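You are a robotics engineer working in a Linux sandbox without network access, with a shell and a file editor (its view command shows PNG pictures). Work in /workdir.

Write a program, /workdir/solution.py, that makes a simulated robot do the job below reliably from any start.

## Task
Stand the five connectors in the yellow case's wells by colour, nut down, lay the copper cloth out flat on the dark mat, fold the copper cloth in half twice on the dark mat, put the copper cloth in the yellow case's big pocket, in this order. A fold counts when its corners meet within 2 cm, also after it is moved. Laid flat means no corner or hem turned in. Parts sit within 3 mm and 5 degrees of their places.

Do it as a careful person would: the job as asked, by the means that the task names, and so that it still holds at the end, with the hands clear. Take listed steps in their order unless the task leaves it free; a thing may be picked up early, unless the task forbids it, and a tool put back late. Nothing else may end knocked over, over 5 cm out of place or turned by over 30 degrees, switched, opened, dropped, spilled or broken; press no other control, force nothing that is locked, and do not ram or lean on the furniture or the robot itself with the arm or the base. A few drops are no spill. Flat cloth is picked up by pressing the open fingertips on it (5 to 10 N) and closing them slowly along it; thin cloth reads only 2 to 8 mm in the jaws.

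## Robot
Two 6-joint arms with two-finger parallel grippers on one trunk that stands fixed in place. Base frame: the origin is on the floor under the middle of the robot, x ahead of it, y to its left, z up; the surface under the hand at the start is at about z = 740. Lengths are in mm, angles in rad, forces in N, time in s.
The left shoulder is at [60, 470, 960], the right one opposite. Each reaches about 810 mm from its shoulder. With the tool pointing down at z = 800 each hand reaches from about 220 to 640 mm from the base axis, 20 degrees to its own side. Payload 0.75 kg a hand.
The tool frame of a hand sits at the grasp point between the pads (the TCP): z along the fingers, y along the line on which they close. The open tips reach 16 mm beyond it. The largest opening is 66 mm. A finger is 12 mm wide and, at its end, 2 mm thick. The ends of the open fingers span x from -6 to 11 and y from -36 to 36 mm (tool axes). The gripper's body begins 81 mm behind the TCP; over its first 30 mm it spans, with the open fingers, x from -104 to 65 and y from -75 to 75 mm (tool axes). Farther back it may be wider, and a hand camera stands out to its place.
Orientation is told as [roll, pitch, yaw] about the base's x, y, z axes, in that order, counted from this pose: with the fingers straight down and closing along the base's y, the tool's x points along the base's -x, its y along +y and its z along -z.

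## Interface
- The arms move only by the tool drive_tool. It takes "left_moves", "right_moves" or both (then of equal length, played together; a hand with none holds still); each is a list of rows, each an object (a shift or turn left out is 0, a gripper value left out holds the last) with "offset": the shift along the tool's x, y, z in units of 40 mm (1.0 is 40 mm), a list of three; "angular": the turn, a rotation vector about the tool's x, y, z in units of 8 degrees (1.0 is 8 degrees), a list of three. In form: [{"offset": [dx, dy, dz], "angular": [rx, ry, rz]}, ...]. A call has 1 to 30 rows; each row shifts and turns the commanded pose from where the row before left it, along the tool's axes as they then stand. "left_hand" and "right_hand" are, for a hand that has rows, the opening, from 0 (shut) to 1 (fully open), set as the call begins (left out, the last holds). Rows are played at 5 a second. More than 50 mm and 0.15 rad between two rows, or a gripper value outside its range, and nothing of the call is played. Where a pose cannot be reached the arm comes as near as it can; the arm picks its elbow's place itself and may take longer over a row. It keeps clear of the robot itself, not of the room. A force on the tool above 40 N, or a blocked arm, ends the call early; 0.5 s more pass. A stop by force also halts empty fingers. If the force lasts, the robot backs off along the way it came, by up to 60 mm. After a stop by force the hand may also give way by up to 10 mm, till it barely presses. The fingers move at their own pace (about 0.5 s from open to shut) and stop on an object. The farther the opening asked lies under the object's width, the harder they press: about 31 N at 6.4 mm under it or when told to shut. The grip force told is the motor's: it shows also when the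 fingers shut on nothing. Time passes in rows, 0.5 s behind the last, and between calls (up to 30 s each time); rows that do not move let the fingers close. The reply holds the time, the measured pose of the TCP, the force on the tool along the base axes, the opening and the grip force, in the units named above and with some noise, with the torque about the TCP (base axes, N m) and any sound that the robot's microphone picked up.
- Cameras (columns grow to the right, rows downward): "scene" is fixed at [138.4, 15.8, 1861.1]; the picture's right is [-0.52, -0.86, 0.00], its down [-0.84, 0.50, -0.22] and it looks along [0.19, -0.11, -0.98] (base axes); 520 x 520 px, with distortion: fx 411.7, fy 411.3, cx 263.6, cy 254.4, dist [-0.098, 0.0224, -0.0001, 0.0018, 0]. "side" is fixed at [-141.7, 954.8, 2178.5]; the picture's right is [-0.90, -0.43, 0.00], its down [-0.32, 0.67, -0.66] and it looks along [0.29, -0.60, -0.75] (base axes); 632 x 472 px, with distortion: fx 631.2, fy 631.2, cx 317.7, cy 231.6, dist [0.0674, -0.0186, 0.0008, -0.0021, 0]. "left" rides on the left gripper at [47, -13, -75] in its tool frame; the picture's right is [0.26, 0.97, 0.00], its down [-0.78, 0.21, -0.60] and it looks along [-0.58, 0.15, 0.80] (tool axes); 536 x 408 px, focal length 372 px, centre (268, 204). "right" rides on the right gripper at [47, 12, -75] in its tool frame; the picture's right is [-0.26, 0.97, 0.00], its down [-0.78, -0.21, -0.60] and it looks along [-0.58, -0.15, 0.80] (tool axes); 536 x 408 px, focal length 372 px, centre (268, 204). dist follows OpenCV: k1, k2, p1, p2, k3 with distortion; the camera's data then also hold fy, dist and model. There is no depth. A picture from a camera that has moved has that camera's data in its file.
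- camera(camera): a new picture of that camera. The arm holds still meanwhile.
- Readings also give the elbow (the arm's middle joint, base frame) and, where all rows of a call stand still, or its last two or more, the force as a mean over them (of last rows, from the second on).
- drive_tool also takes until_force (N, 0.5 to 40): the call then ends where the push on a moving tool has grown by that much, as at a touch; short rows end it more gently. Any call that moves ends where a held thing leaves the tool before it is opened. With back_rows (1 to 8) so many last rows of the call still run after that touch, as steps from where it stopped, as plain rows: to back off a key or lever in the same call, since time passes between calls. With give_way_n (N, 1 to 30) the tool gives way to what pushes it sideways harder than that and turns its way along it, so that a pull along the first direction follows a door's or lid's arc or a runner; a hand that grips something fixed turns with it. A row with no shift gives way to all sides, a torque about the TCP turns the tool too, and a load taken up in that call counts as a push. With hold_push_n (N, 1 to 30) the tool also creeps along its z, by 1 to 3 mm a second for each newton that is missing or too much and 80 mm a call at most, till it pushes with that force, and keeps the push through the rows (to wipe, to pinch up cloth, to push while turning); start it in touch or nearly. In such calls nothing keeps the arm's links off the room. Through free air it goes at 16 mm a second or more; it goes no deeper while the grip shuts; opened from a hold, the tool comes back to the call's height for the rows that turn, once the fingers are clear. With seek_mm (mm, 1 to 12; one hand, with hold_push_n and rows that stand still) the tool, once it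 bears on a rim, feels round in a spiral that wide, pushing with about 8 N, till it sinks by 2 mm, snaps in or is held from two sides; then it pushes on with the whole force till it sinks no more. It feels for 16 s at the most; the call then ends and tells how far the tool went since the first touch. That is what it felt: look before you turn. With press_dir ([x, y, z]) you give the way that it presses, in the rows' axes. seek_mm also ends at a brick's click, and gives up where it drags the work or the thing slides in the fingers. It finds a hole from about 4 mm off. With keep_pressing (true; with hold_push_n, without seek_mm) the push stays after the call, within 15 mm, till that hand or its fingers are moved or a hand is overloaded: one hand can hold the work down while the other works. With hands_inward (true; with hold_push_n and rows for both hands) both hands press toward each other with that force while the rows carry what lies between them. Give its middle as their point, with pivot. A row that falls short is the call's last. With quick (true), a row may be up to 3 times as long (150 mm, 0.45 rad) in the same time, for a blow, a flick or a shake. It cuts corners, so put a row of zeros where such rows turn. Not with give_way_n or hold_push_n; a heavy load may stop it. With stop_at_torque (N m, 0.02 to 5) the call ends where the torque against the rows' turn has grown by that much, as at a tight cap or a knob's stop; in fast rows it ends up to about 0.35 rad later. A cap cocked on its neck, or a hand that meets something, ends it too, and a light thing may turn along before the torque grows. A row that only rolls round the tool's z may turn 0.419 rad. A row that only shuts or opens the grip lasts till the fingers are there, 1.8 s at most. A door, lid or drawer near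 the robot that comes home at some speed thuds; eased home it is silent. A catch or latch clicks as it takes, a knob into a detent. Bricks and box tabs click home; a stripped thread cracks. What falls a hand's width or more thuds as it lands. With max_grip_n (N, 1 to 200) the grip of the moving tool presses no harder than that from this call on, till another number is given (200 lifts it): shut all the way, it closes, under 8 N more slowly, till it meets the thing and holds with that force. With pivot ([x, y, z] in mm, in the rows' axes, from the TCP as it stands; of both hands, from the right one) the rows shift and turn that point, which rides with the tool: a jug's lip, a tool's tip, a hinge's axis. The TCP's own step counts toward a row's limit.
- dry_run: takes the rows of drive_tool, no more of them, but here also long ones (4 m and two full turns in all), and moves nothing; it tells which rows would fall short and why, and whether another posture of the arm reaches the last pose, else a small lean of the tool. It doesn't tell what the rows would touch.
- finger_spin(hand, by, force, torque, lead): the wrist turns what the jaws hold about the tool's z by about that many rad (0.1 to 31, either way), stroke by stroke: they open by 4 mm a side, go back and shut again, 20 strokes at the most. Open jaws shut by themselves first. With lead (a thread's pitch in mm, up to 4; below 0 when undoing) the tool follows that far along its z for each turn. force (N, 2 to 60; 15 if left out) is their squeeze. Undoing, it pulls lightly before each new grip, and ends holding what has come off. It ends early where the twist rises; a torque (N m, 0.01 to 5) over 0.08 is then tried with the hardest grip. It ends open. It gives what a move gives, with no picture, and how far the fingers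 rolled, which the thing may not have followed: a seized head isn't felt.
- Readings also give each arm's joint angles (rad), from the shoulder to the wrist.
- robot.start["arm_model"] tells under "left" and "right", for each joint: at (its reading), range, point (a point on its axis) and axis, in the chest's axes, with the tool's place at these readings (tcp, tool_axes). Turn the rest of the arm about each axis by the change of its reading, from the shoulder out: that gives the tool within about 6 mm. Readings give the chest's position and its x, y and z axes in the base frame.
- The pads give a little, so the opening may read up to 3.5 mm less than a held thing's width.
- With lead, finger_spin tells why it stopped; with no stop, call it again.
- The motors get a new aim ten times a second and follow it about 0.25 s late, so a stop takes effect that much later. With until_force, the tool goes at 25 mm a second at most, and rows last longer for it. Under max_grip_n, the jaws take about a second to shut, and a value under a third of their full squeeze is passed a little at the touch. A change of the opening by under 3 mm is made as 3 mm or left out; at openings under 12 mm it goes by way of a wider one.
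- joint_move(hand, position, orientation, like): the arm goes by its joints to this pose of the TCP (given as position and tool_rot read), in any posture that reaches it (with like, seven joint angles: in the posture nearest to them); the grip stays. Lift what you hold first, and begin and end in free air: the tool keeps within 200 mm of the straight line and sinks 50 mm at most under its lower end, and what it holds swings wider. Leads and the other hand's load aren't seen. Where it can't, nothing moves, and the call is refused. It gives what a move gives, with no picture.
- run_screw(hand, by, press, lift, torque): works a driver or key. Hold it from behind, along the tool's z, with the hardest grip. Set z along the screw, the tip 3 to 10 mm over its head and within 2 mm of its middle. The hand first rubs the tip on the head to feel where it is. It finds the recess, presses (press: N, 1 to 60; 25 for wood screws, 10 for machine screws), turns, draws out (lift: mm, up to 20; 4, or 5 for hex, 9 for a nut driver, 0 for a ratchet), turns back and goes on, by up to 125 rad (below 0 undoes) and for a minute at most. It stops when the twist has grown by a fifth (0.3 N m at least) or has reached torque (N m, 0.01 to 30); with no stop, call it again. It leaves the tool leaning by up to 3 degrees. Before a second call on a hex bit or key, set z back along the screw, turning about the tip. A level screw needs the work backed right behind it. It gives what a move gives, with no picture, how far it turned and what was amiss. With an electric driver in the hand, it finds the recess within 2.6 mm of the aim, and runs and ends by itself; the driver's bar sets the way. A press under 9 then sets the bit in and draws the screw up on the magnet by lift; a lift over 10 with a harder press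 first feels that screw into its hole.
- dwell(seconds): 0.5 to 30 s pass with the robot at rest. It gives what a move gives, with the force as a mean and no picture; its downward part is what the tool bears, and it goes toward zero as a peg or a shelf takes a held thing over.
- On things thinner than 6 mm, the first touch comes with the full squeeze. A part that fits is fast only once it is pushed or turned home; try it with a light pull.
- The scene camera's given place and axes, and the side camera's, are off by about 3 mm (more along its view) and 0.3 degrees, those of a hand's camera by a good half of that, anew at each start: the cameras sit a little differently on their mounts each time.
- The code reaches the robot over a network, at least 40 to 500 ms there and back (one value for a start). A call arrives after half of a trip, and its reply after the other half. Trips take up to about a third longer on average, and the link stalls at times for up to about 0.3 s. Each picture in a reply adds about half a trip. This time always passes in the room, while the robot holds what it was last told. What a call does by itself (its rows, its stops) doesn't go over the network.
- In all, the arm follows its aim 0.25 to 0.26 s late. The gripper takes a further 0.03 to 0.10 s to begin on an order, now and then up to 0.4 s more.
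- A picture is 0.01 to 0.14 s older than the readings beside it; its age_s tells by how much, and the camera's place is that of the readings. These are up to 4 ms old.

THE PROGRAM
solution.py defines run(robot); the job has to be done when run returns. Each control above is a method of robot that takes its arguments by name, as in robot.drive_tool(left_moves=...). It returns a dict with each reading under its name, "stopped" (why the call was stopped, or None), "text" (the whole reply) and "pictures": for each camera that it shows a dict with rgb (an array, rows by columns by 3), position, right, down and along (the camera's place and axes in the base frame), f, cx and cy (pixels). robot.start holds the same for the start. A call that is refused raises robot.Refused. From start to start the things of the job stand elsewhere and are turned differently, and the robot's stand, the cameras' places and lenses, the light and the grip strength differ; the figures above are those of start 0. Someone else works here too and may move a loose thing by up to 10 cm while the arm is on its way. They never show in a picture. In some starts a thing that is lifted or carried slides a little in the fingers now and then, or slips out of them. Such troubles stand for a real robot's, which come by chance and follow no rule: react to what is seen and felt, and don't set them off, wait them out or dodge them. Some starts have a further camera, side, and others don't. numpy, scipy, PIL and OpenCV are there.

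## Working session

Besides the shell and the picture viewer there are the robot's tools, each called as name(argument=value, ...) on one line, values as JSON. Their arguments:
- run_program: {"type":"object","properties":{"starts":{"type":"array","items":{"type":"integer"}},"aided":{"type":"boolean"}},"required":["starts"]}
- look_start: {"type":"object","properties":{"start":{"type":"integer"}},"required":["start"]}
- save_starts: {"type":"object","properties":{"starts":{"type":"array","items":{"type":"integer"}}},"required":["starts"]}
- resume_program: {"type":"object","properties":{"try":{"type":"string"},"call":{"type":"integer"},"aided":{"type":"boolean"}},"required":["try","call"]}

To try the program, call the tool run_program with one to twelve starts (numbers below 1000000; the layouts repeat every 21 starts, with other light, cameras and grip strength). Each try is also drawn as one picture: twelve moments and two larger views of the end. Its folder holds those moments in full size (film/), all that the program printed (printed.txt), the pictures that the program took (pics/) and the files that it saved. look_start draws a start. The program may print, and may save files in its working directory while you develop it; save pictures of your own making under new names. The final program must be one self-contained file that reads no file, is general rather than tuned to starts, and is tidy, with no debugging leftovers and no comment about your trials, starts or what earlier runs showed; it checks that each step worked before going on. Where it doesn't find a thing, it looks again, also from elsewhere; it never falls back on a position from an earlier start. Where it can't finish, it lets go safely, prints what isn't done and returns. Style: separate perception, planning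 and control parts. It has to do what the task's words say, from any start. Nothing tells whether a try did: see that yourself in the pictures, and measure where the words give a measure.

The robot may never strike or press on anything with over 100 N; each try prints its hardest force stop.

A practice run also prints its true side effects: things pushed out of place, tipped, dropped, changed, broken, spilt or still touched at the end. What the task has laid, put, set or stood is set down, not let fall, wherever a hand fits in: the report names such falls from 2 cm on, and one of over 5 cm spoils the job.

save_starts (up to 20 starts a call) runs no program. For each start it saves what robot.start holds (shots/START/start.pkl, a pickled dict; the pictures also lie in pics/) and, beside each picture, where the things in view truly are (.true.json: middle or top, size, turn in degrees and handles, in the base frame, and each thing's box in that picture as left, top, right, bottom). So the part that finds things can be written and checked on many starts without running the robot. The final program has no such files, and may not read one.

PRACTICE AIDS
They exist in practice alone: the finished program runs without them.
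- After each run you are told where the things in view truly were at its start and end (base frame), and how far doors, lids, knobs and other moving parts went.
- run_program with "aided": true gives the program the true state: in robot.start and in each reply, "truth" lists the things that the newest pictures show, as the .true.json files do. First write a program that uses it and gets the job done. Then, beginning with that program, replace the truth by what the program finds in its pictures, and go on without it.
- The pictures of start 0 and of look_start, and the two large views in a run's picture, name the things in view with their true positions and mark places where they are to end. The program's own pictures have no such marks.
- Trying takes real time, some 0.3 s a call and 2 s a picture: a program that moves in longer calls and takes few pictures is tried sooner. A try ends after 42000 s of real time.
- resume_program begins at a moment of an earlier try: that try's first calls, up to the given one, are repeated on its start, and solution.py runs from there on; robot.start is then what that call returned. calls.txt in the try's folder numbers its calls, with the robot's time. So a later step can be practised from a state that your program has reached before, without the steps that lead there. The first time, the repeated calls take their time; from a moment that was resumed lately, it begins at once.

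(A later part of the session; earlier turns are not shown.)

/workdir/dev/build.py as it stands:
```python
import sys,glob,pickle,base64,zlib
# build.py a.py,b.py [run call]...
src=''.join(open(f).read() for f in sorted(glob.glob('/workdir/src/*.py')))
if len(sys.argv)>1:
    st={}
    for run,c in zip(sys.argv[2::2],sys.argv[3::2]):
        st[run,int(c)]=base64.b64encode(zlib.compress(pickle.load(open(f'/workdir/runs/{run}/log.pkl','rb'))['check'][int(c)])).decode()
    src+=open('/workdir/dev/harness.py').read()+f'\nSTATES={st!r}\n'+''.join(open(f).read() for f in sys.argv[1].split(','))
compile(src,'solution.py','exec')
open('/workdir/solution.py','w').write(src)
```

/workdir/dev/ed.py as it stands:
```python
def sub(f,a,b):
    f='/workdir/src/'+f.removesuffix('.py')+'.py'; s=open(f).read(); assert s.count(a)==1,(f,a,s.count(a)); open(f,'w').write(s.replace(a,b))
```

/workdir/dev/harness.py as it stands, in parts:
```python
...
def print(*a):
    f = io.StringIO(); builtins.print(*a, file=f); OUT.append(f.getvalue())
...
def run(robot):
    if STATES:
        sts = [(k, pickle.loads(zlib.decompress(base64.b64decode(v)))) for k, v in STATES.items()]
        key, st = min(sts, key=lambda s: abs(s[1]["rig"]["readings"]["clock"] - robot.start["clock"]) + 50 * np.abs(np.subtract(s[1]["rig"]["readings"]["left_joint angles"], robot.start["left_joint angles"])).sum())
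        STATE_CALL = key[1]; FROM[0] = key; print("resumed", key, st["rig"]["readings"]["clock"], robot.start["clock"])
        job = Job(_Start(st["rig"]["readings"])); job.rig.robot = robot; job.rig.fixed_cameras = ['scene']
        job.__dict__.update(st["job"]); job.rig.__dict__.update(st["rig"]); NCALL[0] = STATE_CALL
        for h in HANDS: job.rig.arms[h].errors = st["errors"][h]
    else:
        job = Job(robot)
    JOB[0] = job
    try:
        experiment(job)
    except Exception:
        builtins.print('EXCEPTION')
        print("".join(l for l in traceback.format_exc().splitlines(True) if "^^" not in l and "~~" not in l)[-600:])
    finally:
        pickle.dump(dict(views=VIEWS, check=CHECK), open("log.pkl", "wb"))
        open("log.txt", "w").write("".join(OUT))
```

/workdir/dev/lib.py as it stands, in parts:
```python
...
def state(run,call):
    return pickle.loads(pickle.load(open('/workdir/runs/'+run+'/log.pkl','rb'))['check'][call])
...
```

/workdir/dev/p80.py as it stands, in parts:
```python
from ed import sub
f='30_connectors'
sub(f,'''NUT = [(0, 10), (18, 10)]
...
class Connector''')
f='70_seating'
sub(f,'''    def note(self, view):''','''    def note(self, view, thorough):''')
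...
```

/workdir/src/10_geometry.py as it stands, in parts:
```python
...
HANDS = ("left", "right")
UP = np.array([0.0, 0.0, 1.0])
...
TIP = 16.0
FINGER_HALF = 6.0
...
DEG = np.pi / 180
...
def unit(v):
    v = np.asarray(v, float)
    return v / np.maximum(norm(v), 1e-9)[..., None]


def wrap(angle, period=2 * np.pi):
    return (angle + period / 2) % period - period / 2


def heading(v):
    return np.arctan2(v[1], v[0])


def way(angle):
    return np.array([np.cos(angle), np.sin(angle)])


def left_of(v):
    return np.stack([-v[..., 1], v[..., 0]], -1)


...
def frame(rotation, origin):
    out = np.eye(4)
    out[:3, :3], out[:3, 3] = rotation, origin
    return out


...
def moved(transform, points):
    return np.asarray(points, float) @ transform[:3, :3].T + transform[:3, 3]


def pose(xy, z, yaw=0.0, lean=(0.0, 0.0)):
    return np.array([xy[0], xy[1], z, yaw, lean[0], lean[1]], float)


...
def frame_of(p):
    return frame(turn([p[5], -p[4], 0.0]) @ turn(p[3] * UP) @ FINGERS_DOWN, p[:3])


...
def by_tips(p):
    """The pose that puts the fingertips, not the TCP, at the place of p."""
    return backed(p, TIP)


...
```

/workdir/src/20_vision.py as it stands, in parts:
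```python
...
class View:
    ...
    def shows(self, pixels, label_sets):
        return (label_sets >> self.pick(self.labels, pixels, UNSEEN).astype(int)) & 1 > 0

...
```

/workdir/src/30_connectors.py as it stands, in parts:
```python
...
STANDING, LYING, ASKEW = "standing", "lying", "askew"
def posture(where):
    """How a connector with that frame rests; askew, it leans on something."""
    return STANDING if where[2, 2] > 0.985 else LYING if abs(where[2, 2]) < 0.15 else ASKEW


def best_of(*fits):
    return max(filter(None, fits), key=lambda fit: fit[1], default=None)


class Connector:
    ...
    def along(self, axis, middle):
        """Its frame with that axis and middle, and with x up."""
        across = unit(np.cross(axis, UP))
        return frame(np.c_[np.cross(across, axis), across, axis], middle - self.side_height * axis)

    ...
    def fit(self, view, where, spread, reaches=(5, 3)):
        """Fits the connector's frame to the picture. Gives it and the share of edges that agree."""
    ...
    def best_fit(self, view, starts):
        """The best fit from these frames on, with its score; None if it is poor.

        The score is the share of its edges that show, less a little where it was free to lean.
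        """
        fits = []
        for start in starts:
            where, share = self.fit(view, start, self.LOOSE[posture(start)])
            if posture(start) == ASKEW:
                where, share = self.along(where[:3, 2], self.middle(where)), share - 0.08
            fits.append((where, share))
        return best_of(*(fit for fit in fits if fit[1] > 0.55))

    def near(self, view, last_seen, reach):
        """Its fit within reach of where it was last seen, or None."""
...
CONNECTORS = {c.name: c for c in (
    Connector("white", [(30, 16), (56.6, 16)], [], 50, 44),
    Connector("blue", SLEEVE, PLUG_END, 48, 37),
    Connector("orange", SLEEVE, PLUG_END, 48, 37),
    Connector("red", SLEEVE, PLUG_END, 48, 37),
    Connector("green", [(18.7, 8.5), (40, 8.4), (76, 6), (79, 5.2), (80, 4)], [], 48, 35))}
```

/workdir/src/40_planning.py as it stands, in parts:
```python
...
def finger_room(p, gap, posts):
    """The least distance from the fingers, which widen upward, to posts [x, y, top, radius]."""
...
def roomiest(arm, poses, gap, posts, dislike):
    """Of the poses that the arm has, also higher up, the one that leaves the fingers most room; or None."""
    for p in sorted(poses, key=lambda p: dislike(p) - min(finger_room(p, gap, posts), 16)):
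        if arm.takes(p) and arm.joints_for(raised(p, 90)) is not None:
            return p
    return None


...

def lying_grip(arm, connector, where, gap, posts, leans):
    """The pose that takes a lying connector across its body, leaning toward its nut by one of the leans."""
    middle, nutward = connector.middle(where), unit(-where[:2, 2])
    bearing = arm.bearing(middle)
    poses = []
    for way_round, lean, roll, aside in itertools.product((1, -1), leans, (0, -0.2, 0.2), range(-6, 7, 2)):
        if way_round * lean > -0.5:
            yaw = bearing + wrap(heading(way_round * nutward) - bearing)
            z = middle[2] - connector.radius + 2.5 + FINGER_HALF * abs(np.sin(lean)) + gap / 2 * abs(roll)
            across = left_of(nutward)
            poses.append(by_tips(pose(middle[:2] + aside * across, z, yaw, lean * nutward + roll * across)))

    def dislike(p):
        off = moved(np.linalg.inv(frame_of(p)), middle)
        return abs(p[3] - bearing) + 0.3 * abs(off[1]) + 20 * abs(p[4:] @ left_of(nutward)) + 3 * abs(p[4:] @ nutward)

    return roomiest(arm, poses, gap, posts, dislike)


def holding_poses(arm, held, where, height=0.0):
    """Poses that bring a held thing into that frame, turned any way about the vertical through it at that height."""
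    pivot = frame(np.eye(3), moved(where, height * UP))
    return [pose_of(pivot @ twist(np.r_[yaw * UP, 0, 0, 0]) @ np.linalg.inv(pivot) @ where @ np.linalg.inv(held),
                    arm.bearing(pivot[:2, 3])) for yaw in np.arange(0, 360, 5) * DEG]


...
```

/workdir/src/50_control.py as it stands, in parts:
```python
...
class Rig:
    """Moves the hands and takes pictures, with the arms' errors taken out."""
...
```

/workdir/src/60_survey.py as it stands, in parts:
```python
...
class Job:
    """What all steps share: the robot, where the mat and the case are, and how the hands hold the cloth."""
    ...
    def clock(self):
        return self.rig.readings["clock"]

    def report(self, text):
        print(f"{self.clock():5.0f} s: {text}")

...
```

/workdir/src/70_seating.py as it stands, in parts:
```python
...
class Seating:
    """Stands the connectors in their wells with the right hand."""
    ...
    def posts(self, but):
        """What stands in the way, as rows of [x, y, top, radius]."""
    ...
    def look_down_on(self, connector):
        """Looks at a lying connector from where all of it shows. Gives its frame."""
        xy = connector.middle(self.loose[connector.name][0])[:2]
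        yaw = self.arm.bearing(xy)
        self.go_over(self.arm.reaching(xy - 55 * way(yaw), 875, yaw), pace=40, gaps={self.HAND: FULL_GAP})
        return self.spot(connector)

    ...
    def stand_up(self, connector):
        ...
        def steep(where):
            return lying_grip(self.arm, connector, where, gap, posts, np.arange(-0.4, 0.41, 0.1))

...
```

```bash
cd /workdir/dev; cat > p90.py <<'E'
from ed import sub
sub('70_seating','''        """Looks at a lying connector from where all of it shows. Gives its frame."""
        xy = connector.middle(self.loose[connector.name][0])[:2]
        yaw = self.arm.bearing(xy)
''','''        """Looks at a lying connector from where all of it shows: near the robot's plate, side on. Gives its frame."""
        xy = connector.middle(self.loose[connector.name][0])[:2]
        yaw = self.arm.bearing(xy) if xy[0] > 255 else np.copysign(np.pi / 2, self.arm.bearing(xy))
''')
s=open('/workdir/src/40_planning.py').read()
a=s.index('def lying_grip'); b=s.index('def holding_poses')
s=s[:a]+'''def lying_grip(arm, connector, where, gap, posts, leans, shifts=(0,)):
    """The pose that takes a lying connector across its body, with one of the leans and shifts toward its nut."""
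    middle, nutward = connector.middle(where), unit(-where[:2, 2])
    bearing, across = arm.bearing(middle), left_of(nutward)
    poses = []
    for way_round, lean, shift, roll, aside in itertools.product((1, -1), leans, shifts, (0, -0.2, 0.2, -0.4, 0.4),
                                                                 range(-6, 7, 2)):
        if way_round * lean > -0.5:
            yaw, spot = bearing + wrap(heading(way_round * nutward) - bearing), middle - shift * where[:3, 2]
            z = spot[2] - connector.radius + 2.5 + FINGER_HALF * abs(np.sin(lean)) + gap / 2 * abs(np.sin(roll))
            poses.append(by_tips(pose(spot[:2] + aside * across, z, yaw, lean * nutward + roll * across)))

    def dislike(p):
        tips = moved(frame_of(p), TIP * UP)
        off = 0.3 * abs(moved(np.linalg.inv(frame_of(p)), middle)[1]) + 0.4 * abs((tips - middle)[:2] @ nutward)
        return abs(p[3] - bearing) + off + 20 * abs(p[4:] @ across) + 3 * abs(p[4:] @ nutward)

    return roomiest(arm, poses, gap, posts, dislike)


'''+s[b:]
open('/workdir/src/40_planning.py','w').write(s)
sub('70_seating','np.arange(-0.4, 0.41, 0.1))','np.arange(-0.4, 0.41, 0.2), (0, -14, 14))')
sub('30_connectors','''        fits = []
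        for start in starts:
            where, share = self.fit(view, start, self.LOOSE[posture(start)])
            if posture(start) == ASKEW:
                where, share = self.along(where[:3, 2], self.middle(where)), share - 0.08
            fits.append((where, share))
        return best_of(*(fit for fit in fits if fit[1] > 0.55))
''','''        fits = []
        for start in starts:
            where, share = self.fit(view, start, self.LOOSE[posture(start)])
            if posture(start) != ASKEW and share > 0.55:
                fits.append((where, share))
            elif share > 0.7:
                fits.append((self.along(where[:3, 2], self.middle(where)), share - 0.08))
        return best_of(*fits)
''')
E
PYTHONPATH=. python3 p90.py; sed -i 's/np.arange(-0.4, 0.41, 0.2), (0, -14, 14)/np.arange(-0.4, 0.41, 0.1), (0, -14, 14)/' ../src/70_seating.py
cat > t128.py <<'E'
from lib import *
for run,call,name,foot,ang,others in (('080_start240',369,'orange',(226,-378,750),-80,{}),('080_start242',306,'red',(300,-399,782),-87,{}),('080_start242',306,'orange',(230,-432,750),-21,{}),('080_start236',344,'red',(233,-353,750),-11,{})):
    st=state(run,call)
    class S: start=st['rig']['readings']
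    job=Job(S); job.__dict__.update(st['job'])
    for h in HANDS: job.rig.arms[h].errors=st['errors'][h]
    se=Seating(job); se.seated=set(CONNECTORS)-{name}-({'orange'} if run.endswith('242') else set()); c=CONNECTORS[name]
    axis=-np.r_[way(ang*DEG),0]; where=c.along(axis,np.array(foot)+c.side_height*axis)
    gap=2*c.radius+14; posts=se.posts(c); t=time.time()
    p=lying_grip(se.arm,c,where,gap,posts,np.arange(-.4,.41,.1),(0,-14,14))
    print(run,name,c.middle(where),p if p is None else (moved(frame_of(p),TIP*UP),p[3:]/DEG,finger_room(p,gap,posts)),time.time()-t)
E
python3 t128.py
```

```text
080_start240 orange [ 219.58 -341.56  750.  ] (array([ 219.58, -341.56,  749.12]), array([100.  , -22.57,  -3.98]), np.float64(20.770877921322676)) 0.28728389739990234
080_start242 red [ 298.06 -362.05  782.  ] (array([ 297.33, -348.07,  776.84]), array([ 93.  ,   1.2 , -22.89]), np.float64(6.219854130420572)) 0.2693653106689453
080_start242 orange [ 195.46 -418.74  750.  ] (array([ 210.68, -418.16,  744.84]), array([-21.  , -21.4 ,   8.21]), np.float64(13.983409481128984)) 0.3012688159942627
080_start236 red [ 196.68 -345.94  750.  ] (array([ 210.42, -348.61,  744.84]), array([-11.  , -22.5 ,   4.37]), np.float64(21.89628295036225)) 0.28552842140197754
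```

```bash
cd /workdir/dev; cat > p91.py <<'E'
from ed import sub
sub('10_geometry','import itertools\n','import itertools\nimport time\n')
sub('60_survey','''        self.rig = Rig(robot)
''','''        self.rig, self.began = Rig(robot), time.monotonic()
''')
sub('90_packing','''    # After this many seconds the cloth is not spread anew, but packed as it has come out.
    PATIENCE = 10000.0
''','''    # After this many seconds, on the robot's clock or on the computer's, the cloth is packed as it has come out.
    PATIENCE = np.array([10000.0, 32000.0])
''')
sub('90_packing','''    def late(self):
        return self.job.clock() > self.PATIENCE
''','''    def time_used(self):
        return np.max((self.job.clock(), time.monotonic() - self.job.began) / self.PATIENCE)

    def late(self):
        return self.time_used() > 1
''')
sub('90_packing','''        return spread < np.interp(self.job.clock() / self.PATIENCE, (0.4, 0.9), self.PACKET_SPREADS)
''','''        self.job.report(f"the packet's corners look {spread:.0f} mm apart")
        return spread < np.interp(self.time_used(), (0.4, 0.9), self.PACKET_SPREADS)
''')
E
PYTHONPATH=. python3 p91.py; grep -n "began" harness.py; sed -i 's/job.__dict__.update(st\["job"\]);/job.__dict__.update(st["job"]); job.began = time.monotonic();/' harness.py; python3 build.py c7.py,c8.py,e72.py; cat ../src/80_cloth.py
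```

```text
# ======================================================================================
# Control: the cloth
# ======================================================================================

SIDE = {"left": 1, "right": -1}
OTHER_HAND = {"left": "right", "right": "left"}
SLOW_GRIP, FIRM_GRIP = 7.8, 25.0
SLOW_JAW_STEP = 1.65
SAME_FACE, OTHER_FACE = 1, -1


class Pinch:
    """A way to pinch up an edge: the inner finger stands on cloth of that bulk, the outer one sweeps the mat.

    depth is how far the middle between the open fingers lies inside the edge.
    """

    def __init__(self, gap, depth, push, bulk=0.0, most_tilt=0.0):
        self.gap, self.depth, self.push, self.bulk, self.most_tilt = gap, depth, push, bulk, most_tilt

    def tilt(self, gap):
        """The tilt that keeps the outer finger down at that opening."""
        return min(np.arcsin(min(1.0, self.bulk / max(gap, 1.0))), self.most_tilt) + 1.5 * DEG

    def sweep(self, gap, outer, count):
        """Rows that keep the inner fingertip still while the fingers close. outer: the sign of the way outward."""
        def about_inner(opening):
            return frame(np.eye(3), (0, -outer * opening / 2, TIP))

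        frames = [np.eye(4)]
        for k in range(1, count + 1):
            opening = max(0.0, gap - 2 * SLOW_JAW_STEP * k)
            roll = twist(np.r_[outer * (self.tilt(opening) - self.tilt(gap)), 0, 0, 0, 0, 0])
            frames.append(about_inner(gap + 6) @ roll @ np.linalg.inv(about_inner(opening)))
        return steps_through(frames)


class Underhand(Pinch):
    """A pinch in which the outer finger lies still under the cloth and the inner one comes down on it."""

    def sweep(self, gap, outer, count):
        return super().sweep(gap, -outer, count)


# Pinches that are tried one after another till one holds.
ONE_LAYER = [Pinch(38, 12, 5), Pinch(46, 16, 5), Pinch(56, 21, 6)]
FOUR_LAYERS = [Pinch(42, 4, 6, 6.5, 0.33), Pinch(60, 18, 7, 6.5, 0.33)]
# Ridge pinches: opening, push.
RIDGES = [(42, 7), (46, 8.5)]
CREASE_RIDGES = [(44, 8.5), (46, 10)]


def in_reach(poses):
    if any(p is None for p in poses.values()):
        raise Setback("the cloth is out of reach")
    return poses


class Hold:
    """How a hand holds a tip: its yaw and lean at the pinch, the way to its outer finger, where on
    the flat cloth the fingertips are, counted from the tip, and which face is to come up."""

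    SLIP = 3.5

    def __init__(self, p, gap, tip):
        self.yaw, self.lean, self.face = p[3], p[4:], SAME_FACE
        self.outer = left_of(way(p[3])) * np.sign(left_of(way(p[3])) @ tip.outward)
        self.skew = wrap(heading(self.outer) - heading(tip.outward))
        offset = moved(frame_of(p), TIP * UP)[:2] - (gap / 2 - self.SLIP) * self.outer - tip.xy
        self.depth, self.aside = -offset @ tip.outward, offset @ left_of(tip.outward)

    def place(self, tip):
        """Where the fingertips are when the held tip lies there."""
        return tip.xy - self.depth * tip.outward + self.face * self.aside * left_of(tip.outward)

    def turn(self, outward):
        """The turn of the hand after which the held tip lies that way."""
        return wrap(heading(self.face * turned(outward, self.face * self.skew)) - heading(self.outer))


class Handling:
    """Takes, carries and lays the cloth."""

    # The fingers let go low and tilted outward: a tip that was bent upright would stay raised.
    LAY_TILT, LAY_HEIGHT = 0.6, 17.0
    CREEP = 1.0

    def __init__(self, job):
        self.job, self.rig, self.arms, self.held = job, job.rig, job.rig.arms, job.held

    def shape(self):
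        return self.job.first_seen(Shape.seen_in, "cloth", [hand for hand in HANDS if hand not in self.held])

    def floor(self, hand, xy=None):
        """The height at which this hand meets what lies under the cloth."""
        z = MAT_Z if xy is None else support_z(xy, self.job.mat, self.job.case)
        return z + self.job.touch[HANDS.index(hand)]

    def holds(self, hand):
        return 0.9 < self.rig.gap(hand) < 20

    def tips(self, hand):
        return moved(self.rig.tool(hand), TIP * UP)

    def move(self, stations, **options):
        """Leads the hands through stations (hand: pose)."""
        stopped = self.rig.glide({hand: [station[hand] for station in stations] for hand in stations[0]}, **options)
        if stopped and stopped != OUT_OF_REACH:
            raise Setback(stopped)

    def carry(self, stations, **options):
        self.move(stations, **options)
        if not all(self.holds(hand) for hand in stations[0]):
            raise Setback("the cloth has left the fingers")

    def hover(self, poses):
        """Brings the open hands to these poses from above, with an idle hand out of the way."""
        self.job.park(*(hand for hand in HANDS if hand not in poses and hand not in self.held))
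        over = {hand: self.arms[hand].reaching(p[:2], 870, p[3], p[4:]) for hand, p in poses.items()}
        near = all(norm(self.rig.pose(hand)[:2] - p[:2]) < 75 for hand, p in poses.items())
        self.move([over] * (not near) + [poses], pace=25 if near else 45, gaps=dict.fromkeys(poses, FULL_GAP), rest=1)

    def look_along(self, sights, run):
        """Close-ups of places (hand: tip) along their outward ways, if the hands turn so, from run mm short of them."""
        poses = {}
        for hand, sight in sights.items():
            bearing = self.arms[hand].bearing(sight.xy)
            yaw = bearing + np.clip(wrap(heading(sight.outward) - bearing), -2.1, 2.1)
            over_case = (np.abs(unplaced(self.job.case, sight.xy)) < CASE_HALF).all()
            poses[hand] = self.arms[hand].reaching(sight.xy - run * way(yaw), 853 if over_case else 815, yaw)
        self.move([poses], pace=45, rest=1, gaps=dict.fromkeys(poses, FULL_GAP))
        return {hand: self.rig.look(hand) for hand in sights}

    def pinch_poses(self, spots, pinch):
        return in_reach({hand: pinch_pose(self.arms[hand], tip.flat(), self.floor(hand, tip.xy) + pinch.bulk / 2,
                                          pinch.depth, pinch.tilt(pinch.gap)) for hand, tip in spots.items()})

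    def locate(self, spots, poses):
        """Looks at each tip from two places over its pinch."""
        views = {hand: [] for hand in spots}
        for inward in (50, 0):
            shifts = {hand: inward * tip.outward + 14 * way(poses[hand][3]) for hand, tip in spots.items()}
            self.hover({hand: backed(poses[hand], 50) - np.r_[shift, 0, 0, 0, 0] for hand, shift in shifts.items()})
            for hand in spots:
                views[hand].append(self.rig.look(hand))
        found = {hand: tip_in_space(*views[hand], tip, self.floor(hand, tip.xy), 32) for hand, tip in spots.items()}
        if None in found.values():
            raise Setback("a corner is not where it was")
        return found

    def take(self, spots, pinches=ONE_LAYER, aimed=True):
        """Pinches a tip with each hand; if aimed, where the hand's camera shows it."""
        spots, waiting = dict(spots), list(spots)
        for pinch in pinches:
            if aimed:
                seeking = {hand: spots[hand] for hand in waiting}
                spots.update(self.locate(seeking, self.pinch_poses(seeking, pinch)))
            poses = self.pinch_poses({hand: spots[hand] for hand in waiting}, pinch)
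            self.hover({hand: backed(p, 42) for hand, p in poses.items()})
            self.rig.descend(poses, [30, 20], backed)
            for hand in waiting if aimed else []:
                seen = tip_near(self.rig.look(hand), spots[hand], self.floor(hand, spots[hand].xy), 10) or spots[hand]
                poses[hand][:2] += seen.xy - spots[hand].xy
                spots[hand] = seen
            self.touch_down(poses, pinch.gap, pinch.push)
            self.held.update({hand: Hold(self.rig.pose(hand), pinch.gap, spots[hand].flat()) for hand in waiting})
            self.shut(waiting, pinch.push, pinch)
            waiting = self.empty_handed(waiting)
            if not waiting:
                return spots
        raise Setback("the fingers get no hold on the cloth")

    def ridge_poses(self, spots, lean=0.0):
        return in_reach({hand: ridge_pose(self.arms[hand], spot, self.floor(hand, spot.xy), lean)
                         for hand, spot in spots.items()})

    def take_ridges(self, spots, lean=0.0, ridges=RIDGES):
        """Pinches a ridge of the upper layer with each hand, with as much cloth from either side."""
        waiting = list(spots)
        for gap, push in ridges:
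            poses = self.ridge_poses({hand: spots[hand] for hand in waiting}, lean)
            self.rig.descend(poses, [30, 20], backed)
            self.touch_down(poses, gap, push)
            self.held.update({hand: Hold(self.rig.pose(hand), gap, spots[hand]) for hand in waiting})
            self.shut(waiting, push)
            waiting = self.empty_handed(waiting)
            if not waiting:
                return
        raise Setback("the fingers get no hold on the cloth")

    def empty_handed(self, hands):
        """Opens and lifts those of the hands that have shut on nothing. Gives them."""
        empty = [hand for hand in hands if not self.holds(hand)]
        if empty:
            self.rig.still(empty, 1, gaps=dict.fromkeys(empty, 20))
            self.move([self.lift_off(empty, 40)])
        return empty

    def touch_down(self, poses, gap, push):
        """Presses the open fingertips down at these poses. Under the load they creep away from the shoulder."""
        rig = self.rig
        poses = {hand: p - np.r_[self.CREEP * way(self.arms[hand].bearing(p)), 0, 0, 0, 0] for hand, p in poses.items()}
        for height in (12, 10, 9):
            rig.descend(poses, [height], gaps=dict.fromkeys(poses, gap))
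            if all(norm(rig.pose(hand)[:2] - p[:2]) < 2.5 for hand, p in poses.items()):
                break
        rig.descend(poses, [3, -2])
        for _ in range(3):
            rig.still(poses, 4, hold_push_n=push)
            heights = {hand: rig.pose(hand)[2] - p[2] for hand, p in poses.items()}
            if max(heights.values()) < 6:
                break
        for hand, height in heights.items():
            self.job.touch[HANDS.index(hand)] += 0.3 * np.clip(height, -3, 3)

    def shut(self, hands, push, pinch=None):
        """Closes slowly; with the hands at rest, or moving as a pinch at an edge calls for."""
        count = int(max(self.rig.gap(hand) for hand in hands) / 2 / SLOW_JAW_STEP) + 4
        rows = dict.fromkeys(hands, [np.zeros(6)] * count)
        for hand in hands if pinch else []:
            outer = np.sign(self.rig.tool(hand)[:2, 1] @ self.held[hand].outer)
            rows[hand] = pinch.sweep(self.rig.gap(hand), outer, count)
        shut = dict.fromkeys(hands, 0)
        self.rig.drive(rows, gaps=shut, hold_push_n=push, max_grip_n=SLOW_GRIP)
        self.rig.still(hands, 2, gaps=shut, hold_push_n=push, max_grip_n=FIRM_GRIP)

    def station(self, places, height, turns, leans=None):
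        """Poses with the fingertips that high over the mat, each hand turned from its yaw at the pinch."""
        poses = {}
        for hand, xy in places.items():
            arm = self.arms[hand]
            yaw = np.clip(self.held[hand].yaw + turns[hand], arm.bearing(xy) - 2.3, arm.bearing(xy) + 2.3)
            poses[hand] = arm.reaching(xy, self.floor(hand) + height, yaw, leans[hand] if leans else (0.0, 0.0))
        return poses

    def over(self, targets, height, tilt=0.0, shift=(0.0, 0.0)):
        """Poses that have the held tips over their targets."""
        return self.station({hand: self.held[hand].place(tip) + shift for hand, tip in targets.items()}, height,
                            {hand: self.held[hand].turn(tip.outward) for hand, tip in targets.items()},
                            {hand: -tilt * tip.outward for hand, tip in targets.items()})

    def lift_off(self, hands, height=30):
        return {hand: raised(self.rig.pose(hand), height) for hand in hands}

    def release(self, poses, gap=22):
        """Comes down to the poses, opens and draws the fingers back, so that nothing is taken along."""
        self.rig.descend(poses, [12, 5, 0])
        self.rig.still(poses, 1, gaps=dict.fromkeys(poses, gap))
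        away = {hand: withdrawn(p, 40) for hand, p in poses.items()}
        self.move([away, {hand: raised(p, 30) for hand, p in away.items()}], pace=12)
        for hand in poses:
            del self.held[hand]

    def let_go(self):
        """Lowers whatever the hands still hold to the mat, and opens them."""
        holding = [hand for hand in self.held if self.holds(hand)]
        places = {hand: self.tips(hand)[:2] for hand in holding}
        if any(self.tips(hand)[2] > MAT_Z + 40 for hand in holding):
            middle = np.mean(list(places.values()), 0)
            shift = np.clip((420, self.job.mat[1] / 2) - middle, -400, 400)
            turns = dict.fromkeys(holding, 0.0)
            places = {hand: xy + shift for hand, xy in places.items()}
            height = max(self.tips(hand)[2] for hand in holding) - MAT_Z
            self.rig.glide({hand: [self.station({hand: xy}, z, turns)[hand] for z in (max(height, 130), 30)]
                            for hand, xy in places.items()}, pace=20)
        self.rig.still(HANDS, 2, gaps=dict.fromkeys(HANDS, 40))
        self.held.clear()


class Spreading(Handling):
    """Lays the cloth out flat."""

    EDGE_HEIGHT = 40.0
    # The hands draw the cloth this far toward the robot as they lay it.
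    DRAWN_ALONG = 8.0
    # A roll is this long only if its tail is a corner.
    FULL_ROLL = 365.0

    def fetch(self, shape):
        """Takes the cloth by its upper layer, wherever it is, and lays it down anew on the left of the mat."""
        spot = shape.core()
        on_mat = support_z(spot, self.job.mat, self.job.case) <= MAT_Z
        hand = "left" if on_mat and norm(spot - self.arms["left"].shoulder[:2]) < 710 else "right"
        spots = {hand: Tip(spot, spot - self.arms[hand].shoulder[:2])}
        self.hover({hand: backed(self.ridge_poses(spots)[hand], 60)})
        self.take_ridges(spots)
        if hand == "left":
            self.draw_out(spot, self.roll_line())
            self.put_down("left")
        else:
            heap = np.array([380.0, 30.0])
            self.carry([self.lift_off([hand]), self.station({hand: spot}, 340, {hand: 0.0}),
                        self.station({hand: heap + (0, 60)}, 340, {hand: 0.0})], pace=25)
            self.release(self.station({hand: heap}, 45, {hand: 0.0}), 40)

    def roll_line(self):
        return max(340, self.job.mat[0] - 108)

    def put_down(self, hand):
        self.release({hand: raised(self.rig.pose(hand), MAT_Z + self.LAY_HEIGHT - self.tips(hand)[2])})

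    def open_out(self, shape):
        """From a heap by way of a roll and a triangle, which show the corners one after the other."""
        tip, x = best_tip(self.arms["left"], shape), self.roll_line()
< truncated lines 307-356 >
...elf.LAY_TILT))
        return ends["right"]

    def lay_again(self, shape):
        corners = shape.corners()
        self.lay_by(best_edge(self.arms, zip(corners, corners[1:] + corners[:1]), shape), shape)

    def lay_by_near_edge(self, shape):
        self.lay_by(share_out(self.arms, sorted(shape.corners(), key=lambda tip: tip.xy[0])[:2])[1], shape)

    def turn_over(self, shape):
        """Lays the cloth by its far corners, which brings up what was turned under."""
        self.lay_by(share_out(self.arms, sorted(shape.corners(), key=lambda tip: tip.xy[0])[2:])[1], shape)

    def lay_by(self, corners, shape):
        self.lay_by_edge(OTHER_FACE if turns_over(self.take(corners), shape) else SAME_FACE)

    def lay_by_edge(self, face):
        """Hangs the cloth from two neighbouring corners and lays it toward the robot, its far hem dragging."""
        for hold in self.held.values():
            hold.face = face
        middle = cloth_place(self.job.mat) + (self.DRAWN_ALONG, 0)
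        diagonals = {hand: np.array([-1, SIDE[hand]]) for hand in HANDS}
        targets = {hand: Tip(middle + diagonal * CLOTH_SIDE / 2, diagonal) for hand, diagonal in diagonals.items()}

        def over(run, height, tilt=0.0):
            """Tips that are turned over are bent down, and upright fingers bend them back."""
            return self.over(targets, height, tilt if face == SAME_FACE else 0.2 * tilt, (run, 0))

        start, first = self.lift_off(HANDS), over(200, 300)
        half_way = {hand: (start[hand] + first[hand]) / 2 for hand in HANDS}
        self.carry([start, half_way, first, over(300, 345)], pace=25, rest=2)
        self.carry([over(run, height) for run, height in ((240, 270), (150, 215), (40, 215), (10, 345))], pace=28)
        farthest = min(362, self.job.mat[0] + MAT_HALF - targets["left"].xy[0] - 18)
        self.carry([over(farthest, 340)], pace=25, rest=4)
        height = self.EDGE_HEIGHT
        steps = (farthest - 35, 285), (235, 262), (130, 190), (45, 55 + height, 0.2), (14, 17 + height, 0.45)
        self.carry([over(*step) for step in steps], pace=20)
        self.release(over(0, height, self.LAY_TILT))

    def look_at_corners(self, shape):
        """Finds the open cloth's corners, anticlockwise from the near right; their flaw is how blunt they look.

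        Seen from over the cloth, a corner that is only raised looks whole.
        """
        self.corners = near_right, far_right, far_left, near_left = frame_tips(shape.frame())
        for tips in ({"left": far_left, "right": far_right}, {"left": near_left, "right": near_right}):
            for hand, view in self.look_along(tips, 75).items():
                tips[hand].flaw = bluntness(view, tips[hand], MAT_Z + 2)
        self.job.report("corners cut off by " + ", ".join(f"{tip.flaw:.1f}" for tip in self.corners) + " mm")
        return self.corners

    def smooth(self, shape):
        """One hand holds the cloth down, while the other one flattens what is turned in or up on its side."""
        for hand, other in OTHER_HAND.items():
            dents = [dent for dent in turned_in(self.corners, NEAT_CORNERS)
                     if SIDE[hand] * (dent.xy[1] - shape.middle[1]) > 0]
            if dents:
                self.pin_down(other, shape.middle + (0, 100 * SIDE[other]))
            for dent in dents:
                self.brush(hand, dent)

    def pin_down(self, hand, xy):
        """Presses the cloth to the mat there with one hand, while the other one makes room."""
        other = OTHER_HAND[hand]
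        pin = self.arms[hand].reaching(xy, self.floor(hand), self.arms[hand].bearing(xy))
        aside = (xy[0] - 60, xy[1] + 260 * SIDE[other])
        waiting = self.arms[other].reaching(aside, self.floor(other) + 70, self.arms[other].bearing(aside))
        lifted = {hand: self.lift_off([hand], 45 * (self.tips(hand)[2] < 850))[hand] for hand in HANDS}
        self.move([lifted, {hand: raised(pin, 50), other: waiting}], pace=40, gaps={hand: 8, other: 0})
        self.rig.descend({hand: pin}, [25, 10, 0])
        self.rig.still([hand], 4, hold_push_n=8, keep_pressing=True)

    def brush(self, hand, dent):
        """Passes outward just above the cloth, which turns a flap back, and presses the flap down."""
        arm = self.arms[hand]
        yaw = arm.bearing(dent.xy) + wrap(heading(dent.outward) - arm.bearing(dent.xy), np.pi / 2)

        def over(run, height):
            return {hand: arm.reaching(dent.xy + run * dent.outward, self.floor(hand) + height, yaw)}

        runs = np.linspace(-dent.flaw - 24, dent.flaw - 3, 4)
        self.move([over(runs[0] - 14, 45)], pace=35)
        self.rig.descend(over(runs[0] - 7, 0), [25, 12])
        for run in runs:
            self.rig.settle(over(run, 4))
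        self.rig.settle(over(runs[-1], -1))
        self.rig.still([hand], 4, hold_push_n=3)
        self.move([self.lift_off([hand], 45)], pace=25)


class Folding(Handling):
    """Folds the flat cloth twice and puts it into the pocket.

    For a fold the hands lift the cloth by the line of the crease, so that its halves hang
    side by side, and lay them down together.
    """

    # The ways down: how far the hands are short of their landing, their height, the share of their tilt.
    # The doubled cloth hangs splayed, and its leading half must be dragged back before it bears.
    FIRST_DRAPE = [(202, 164, 0.0), (182, 140, 0.0), (130, 112, 0.0), (65, 70, 0.3), (15, 30, 0.8), (0, 12, 1.0)]
    SECOND_DRAPE = [(250, 170, 0.0), (205, 152, 0.0), (160, 134, 0.0), (110, 102, 0.0), (60, 66, 0.3), (15, 30, 0.8),
                    (0, 12, 1.0)]
    # On a bared hem the fingers stand with their outer edges; later they lean on to make room for the far hand.
    ON_EDGE = 0.42
    LEANING_BACK = np.array([0.74, 0.0])
    PEEL = 23.0
    FOLD_TILT, FOLD_RUN = 0.62, 6.5

    def find_hems(self, hems, lean=0.0, pinch=None):
        """The hems as the hands' cameras show them from over their pinches."""
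        poses = self.pinch_poses(hems, pinch) if pinch else self.ridge_poses(hems, lean)
        self.hover({hand: backed(p, 42) for hand, p in poses.items()})
        found = {hand: hem_near(self.rig.look(hand), hem, self.floor(hand)) for hand, hem in hems.items()}
        if None in found.values():
            raise Setback("a hem is not where it was")
        return found

    def peel(self, hem):
        """Slides the upper layer back from the open hem, for a pinch takes one layer only."""
        start, finish = (self.ridge_poses({"left": hem.inside(depth)}, self.ON_EDGE) for depth in (9, 9 + self.PEEL))
        self.rig.descend(start, [30, 20], backed)
        self.touch_down(start, 42, 5)
        self.rig.slide("left", start["left"], finish["left"], 5)
        self.move([self.lift_off(["left"], 30)], pace=30)

    def take_lower_layer(self, hem):
        """The left hand takes the lower layer at the open hem, on which the upper one then rides, and leans back."""
        def station(xy, height):
            return self.station({"left": xy}, height, {"left": 0.0}, {"left": self.held["left"].lean})

        self.peel(self.find_hems({"left": hem}, self.ON_EDGE)["left"])
        for _ in range(3):
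            hem = self.find_hems({"left": hem}, self.ON_EDGE)["left"]
            self.take_ridges({"left": hem.inside(5.5)}, self.ON_EDGE)
            xy = self.tips("left")[:2]
            self.held["left"].lean = self.LEANING_BACK
            self.carry([station(xy, 24)], pace=12)
            self.rig.settle(station(xy, 27))
            if not lies_at(self.rig.look("left"), hem, self.floor("left")):
                return
            self.release(station(xy - 12 * hem.outward, 8), 42)
        raise Setback("the fingers get no hold on the lower layer")

    def drape(self, ends, trailing, steps, tilts, aside=0.0):
        """Lifts the cloth and lays it so that it trails behind the hands, which come in from aside."""
        turns = dict.fromkeys(ends, 0.0)

        def station(places, height, share):
            leans = {hand: self.held[hand].lean + share * np.array(tilts[hand]) for hand in ends}
            return self.station(places, height, turns, leans)

        def over(run, height, share):
            shift = run * trailing + aside * np.clip((run - 130) / 100, 0, 1) * left_of(trailing)
            return station({hand: xy + shift for hand, xy in ends.items()}, height, share)

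        hanging, *sinking, landed = (over(*step) for step in steps)
        lifted = station({hand: self.tips(hand)[:2] for hand in ends}, 178, 0.0)
        self.carry([self.lift_off(ends, 25), lifted, hanging], pace=16, rest=3)
        self.carry(sinking, pace=16)
        self.release(landed)

    def halve(self, shape):
        """The first fold: its crease comes to lie across the mat, away from the robot."""
        right, _, left, _ = side_middles(shape.frame())
        hems = self.find_hems({"left": left, "right": right})
        self.take_ridges({hand: hem.inside(10) for hand, hem in hems.items()})
        half = norm(self.tips("left") - self.tips("right")) / 2 + 1
        ends = {hand: strip_place(self.job.mat) + (0, SIDE[hand] * half) for hand in HANDS}
        self.drape(ends, way(np.pi), self.FIRST_DRAPE, dict.fromkeys(HANDS, (-0.3, 0)))

    def quarter(self, shape):
        """The second fold: its crease comes to lie toward the case."""
        _, far, _, near = side_middles(shape.frame())
        self.take_lower_layer(near)
        far = self.find_hems({"right": far})["right"]
        self.take_ridges({"right": far.inside(13)}, ridges=CREASE_RIDGES)
        span = norm(self.tips("left") - self.tips("right")) + 1
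        end = packet_place(self.job.case)
        for hold in self.held.values():
            hold.lean = hold.lean + (0, 0.3)
        ends, tilts = {"left": end, "right": end + (span, 0)}, {"left": (-0.3, 0), "right": (0, 0)}
        self.drape(ends, way(np.pi / 2), self.SECOND_DRAPE, tilts, end[0] - 320)

    def take_fold(self, fold, run, tilt):
        """Slides the outer finger under the fold and brings the inner one down on it, which pleats no layer."""
        pinch = Underhand(36, 0, 3)

        def under(depth):
            z = self.floor("right", fold.xy) + pinch.gap / 2 * np.sin(tilt)
            middle = depth + pinch.gap / 2 * np.cos(tilt)
            return in_reach({"right": pinch_pose(self.arms["right"], fold, z, middle, tilt)})

        start, finish = under(-11), under(run)
        self.rig.descend(start, [32, 20], gaps={"right": pinch.gap})
        self.touch_down(start, pinch.gap, pinch.push)
        self.rig.slide("right", start["right"], finish["right"], pinch.push)
        self.held["right"] = Hold(self.rig.pose("right"), pinch.gap, fold)
        self.shut(["right"], pinch.push, pinch)
        return not self.empty_handed(["right"])

    def take_packet(self, shape, forward):
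        """Takes the packet by the middle of its last fold, where no layer can be missed.

        Gives a function for the poses in which that fold faces forward.
        """
        def station(xy, height, tilt=0.45):
            return self.station({"right": xy}, height, {"right": self.held["right"].turn(forward)},
                                {"right": -tilt * forward})

        fold = side_middles(shape.frame())[0]
        for run in (self.FOLD_RUN, self.FOLD_RUN + 10):
            fold = self.find_hems({"right": fold}, pinch=FOUR_LAYERS[0])["right"]
            if self.take_fold(fold, run, self.FOLD_TILT):
                return station
        self.take(self.find_hems({"right": fold}, pinch=FOUR_LAYERS[0]), FOUR_LAYERS, aimed=False)
        return station

    def look_at_stack(self, shape):
        """Gives how far apart the packet's free corners lie."""
        corner = frame_tips(shape.frame())[3]
        z = support_z(shape.middle, self.job.mat, self.job.case)
        hand = "left" if z == MAT_Z else "right"
        view = self.look_along({hand: Tip(corner.xy, -corner.outward)}, 45)[hand]
        self.stack = Stack(view, corner, z)
        self.job.report(f"corners {self.stack.spread:.1f} mm apart, the top one off by {-self.stack.offset.round()}")
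        return self.stack.spread

    def look_at_strip(self, shape):
        """Gives how far apart the corners lie after the first fold."""
        near_right, _, _, near_left = frame_tips(shape.frame())
        corners = {"left": near_left, "right": near_right}
        views = self.look_along({hand: Tip(tip.xy, -tip.outward) for hand, tip in corners.items()}, 45)
        left, right = (Stack(views[hand], corners[hand], MAT_Z).spread for hand in HANDS)
        self.job.report(f"corners {left:.1f} and {right:.1f} mm apart")
        return max(left, right)

    def draw_top(self, shape):
        """Draws the packet's top corner, and the upper half with it, over the corners that show under it."""
        arm, stack = self.arms["left"], self.stack
        xy = stack.top - 32 * frame_tips(shape.frame())[3].outward
        start = arm.reaching(xy, self.floor("left") + 6, arm.bearing(xy))
        self.hover({"left": raised(start, 45)})
        self.rig.descend({"left": start}, [30, 20], gaps={"left": 8})
        self.touch_down({"left": start}, 8, 3)
        start[:2] = self.rig.pose("left")[:2]
        self.rig.slide("left", start, start + np.r_[top_shift(stack), 0, 0, 0, 0], 3)
        self.move([self.lift_off(["left"], 12), self.lift_off(["left"], 45)], pace=15)

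    def square_up(self, shape):
        """Tows the packet over the mat with its fold raised, so that its layers pull straight."""
        self.job.park("left")
        entry = pocket_entry(self.job.case)
        station = self.take_packet(shape, entry.outward)
        start = self.tips("right")[:2]
        end = start + np.clip((entry.inside(88).xy - start) * (0.3, 1), -150, 40)
        path = [station(start + share * (end - start), height) for share, height in ((0.3, 68), (0.65, 72))]
        self.carry([self.lift_off(["right"], 25), *path, station(end - 14 * entry.outward, 32)], pace=12)
        self.release(station(end, 14), 30)

    def stow(self, shape):
        """Tows the packet into the pocket."""
        self.job.find_landmarks()
        entry = pocket_entry(self.job.case)
        inward = entry.outward
        station = self.take_packet(shape, inward)
        start = self.tips("right")[:2]

        def beyond_wall(run, height, tilt=0.45):
            return station(entry.xy + run * inward + 10 * np.clip(1 - run / 150, 0, 1) * left_of(inward), height, tilt)

        way_left = (entry.xy - start) @ inward
        run_up = [station(start + 0.4 * (entry.xy - start), 45)] * int(way_left > 60)
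        steps = (-20, 72), (40, 70), (100, 55)
        over_wall = [beyond_wall(run, height) for run, height in steps if run > 15 - way_left]
        self.carry([self.lift_off(["right"], 25), *run_up, *over_wall, beyond_wall(172, 28, 0.3)], pace=12)
        self.release(beyond_wall(182, 16, 0.3), 30)
```

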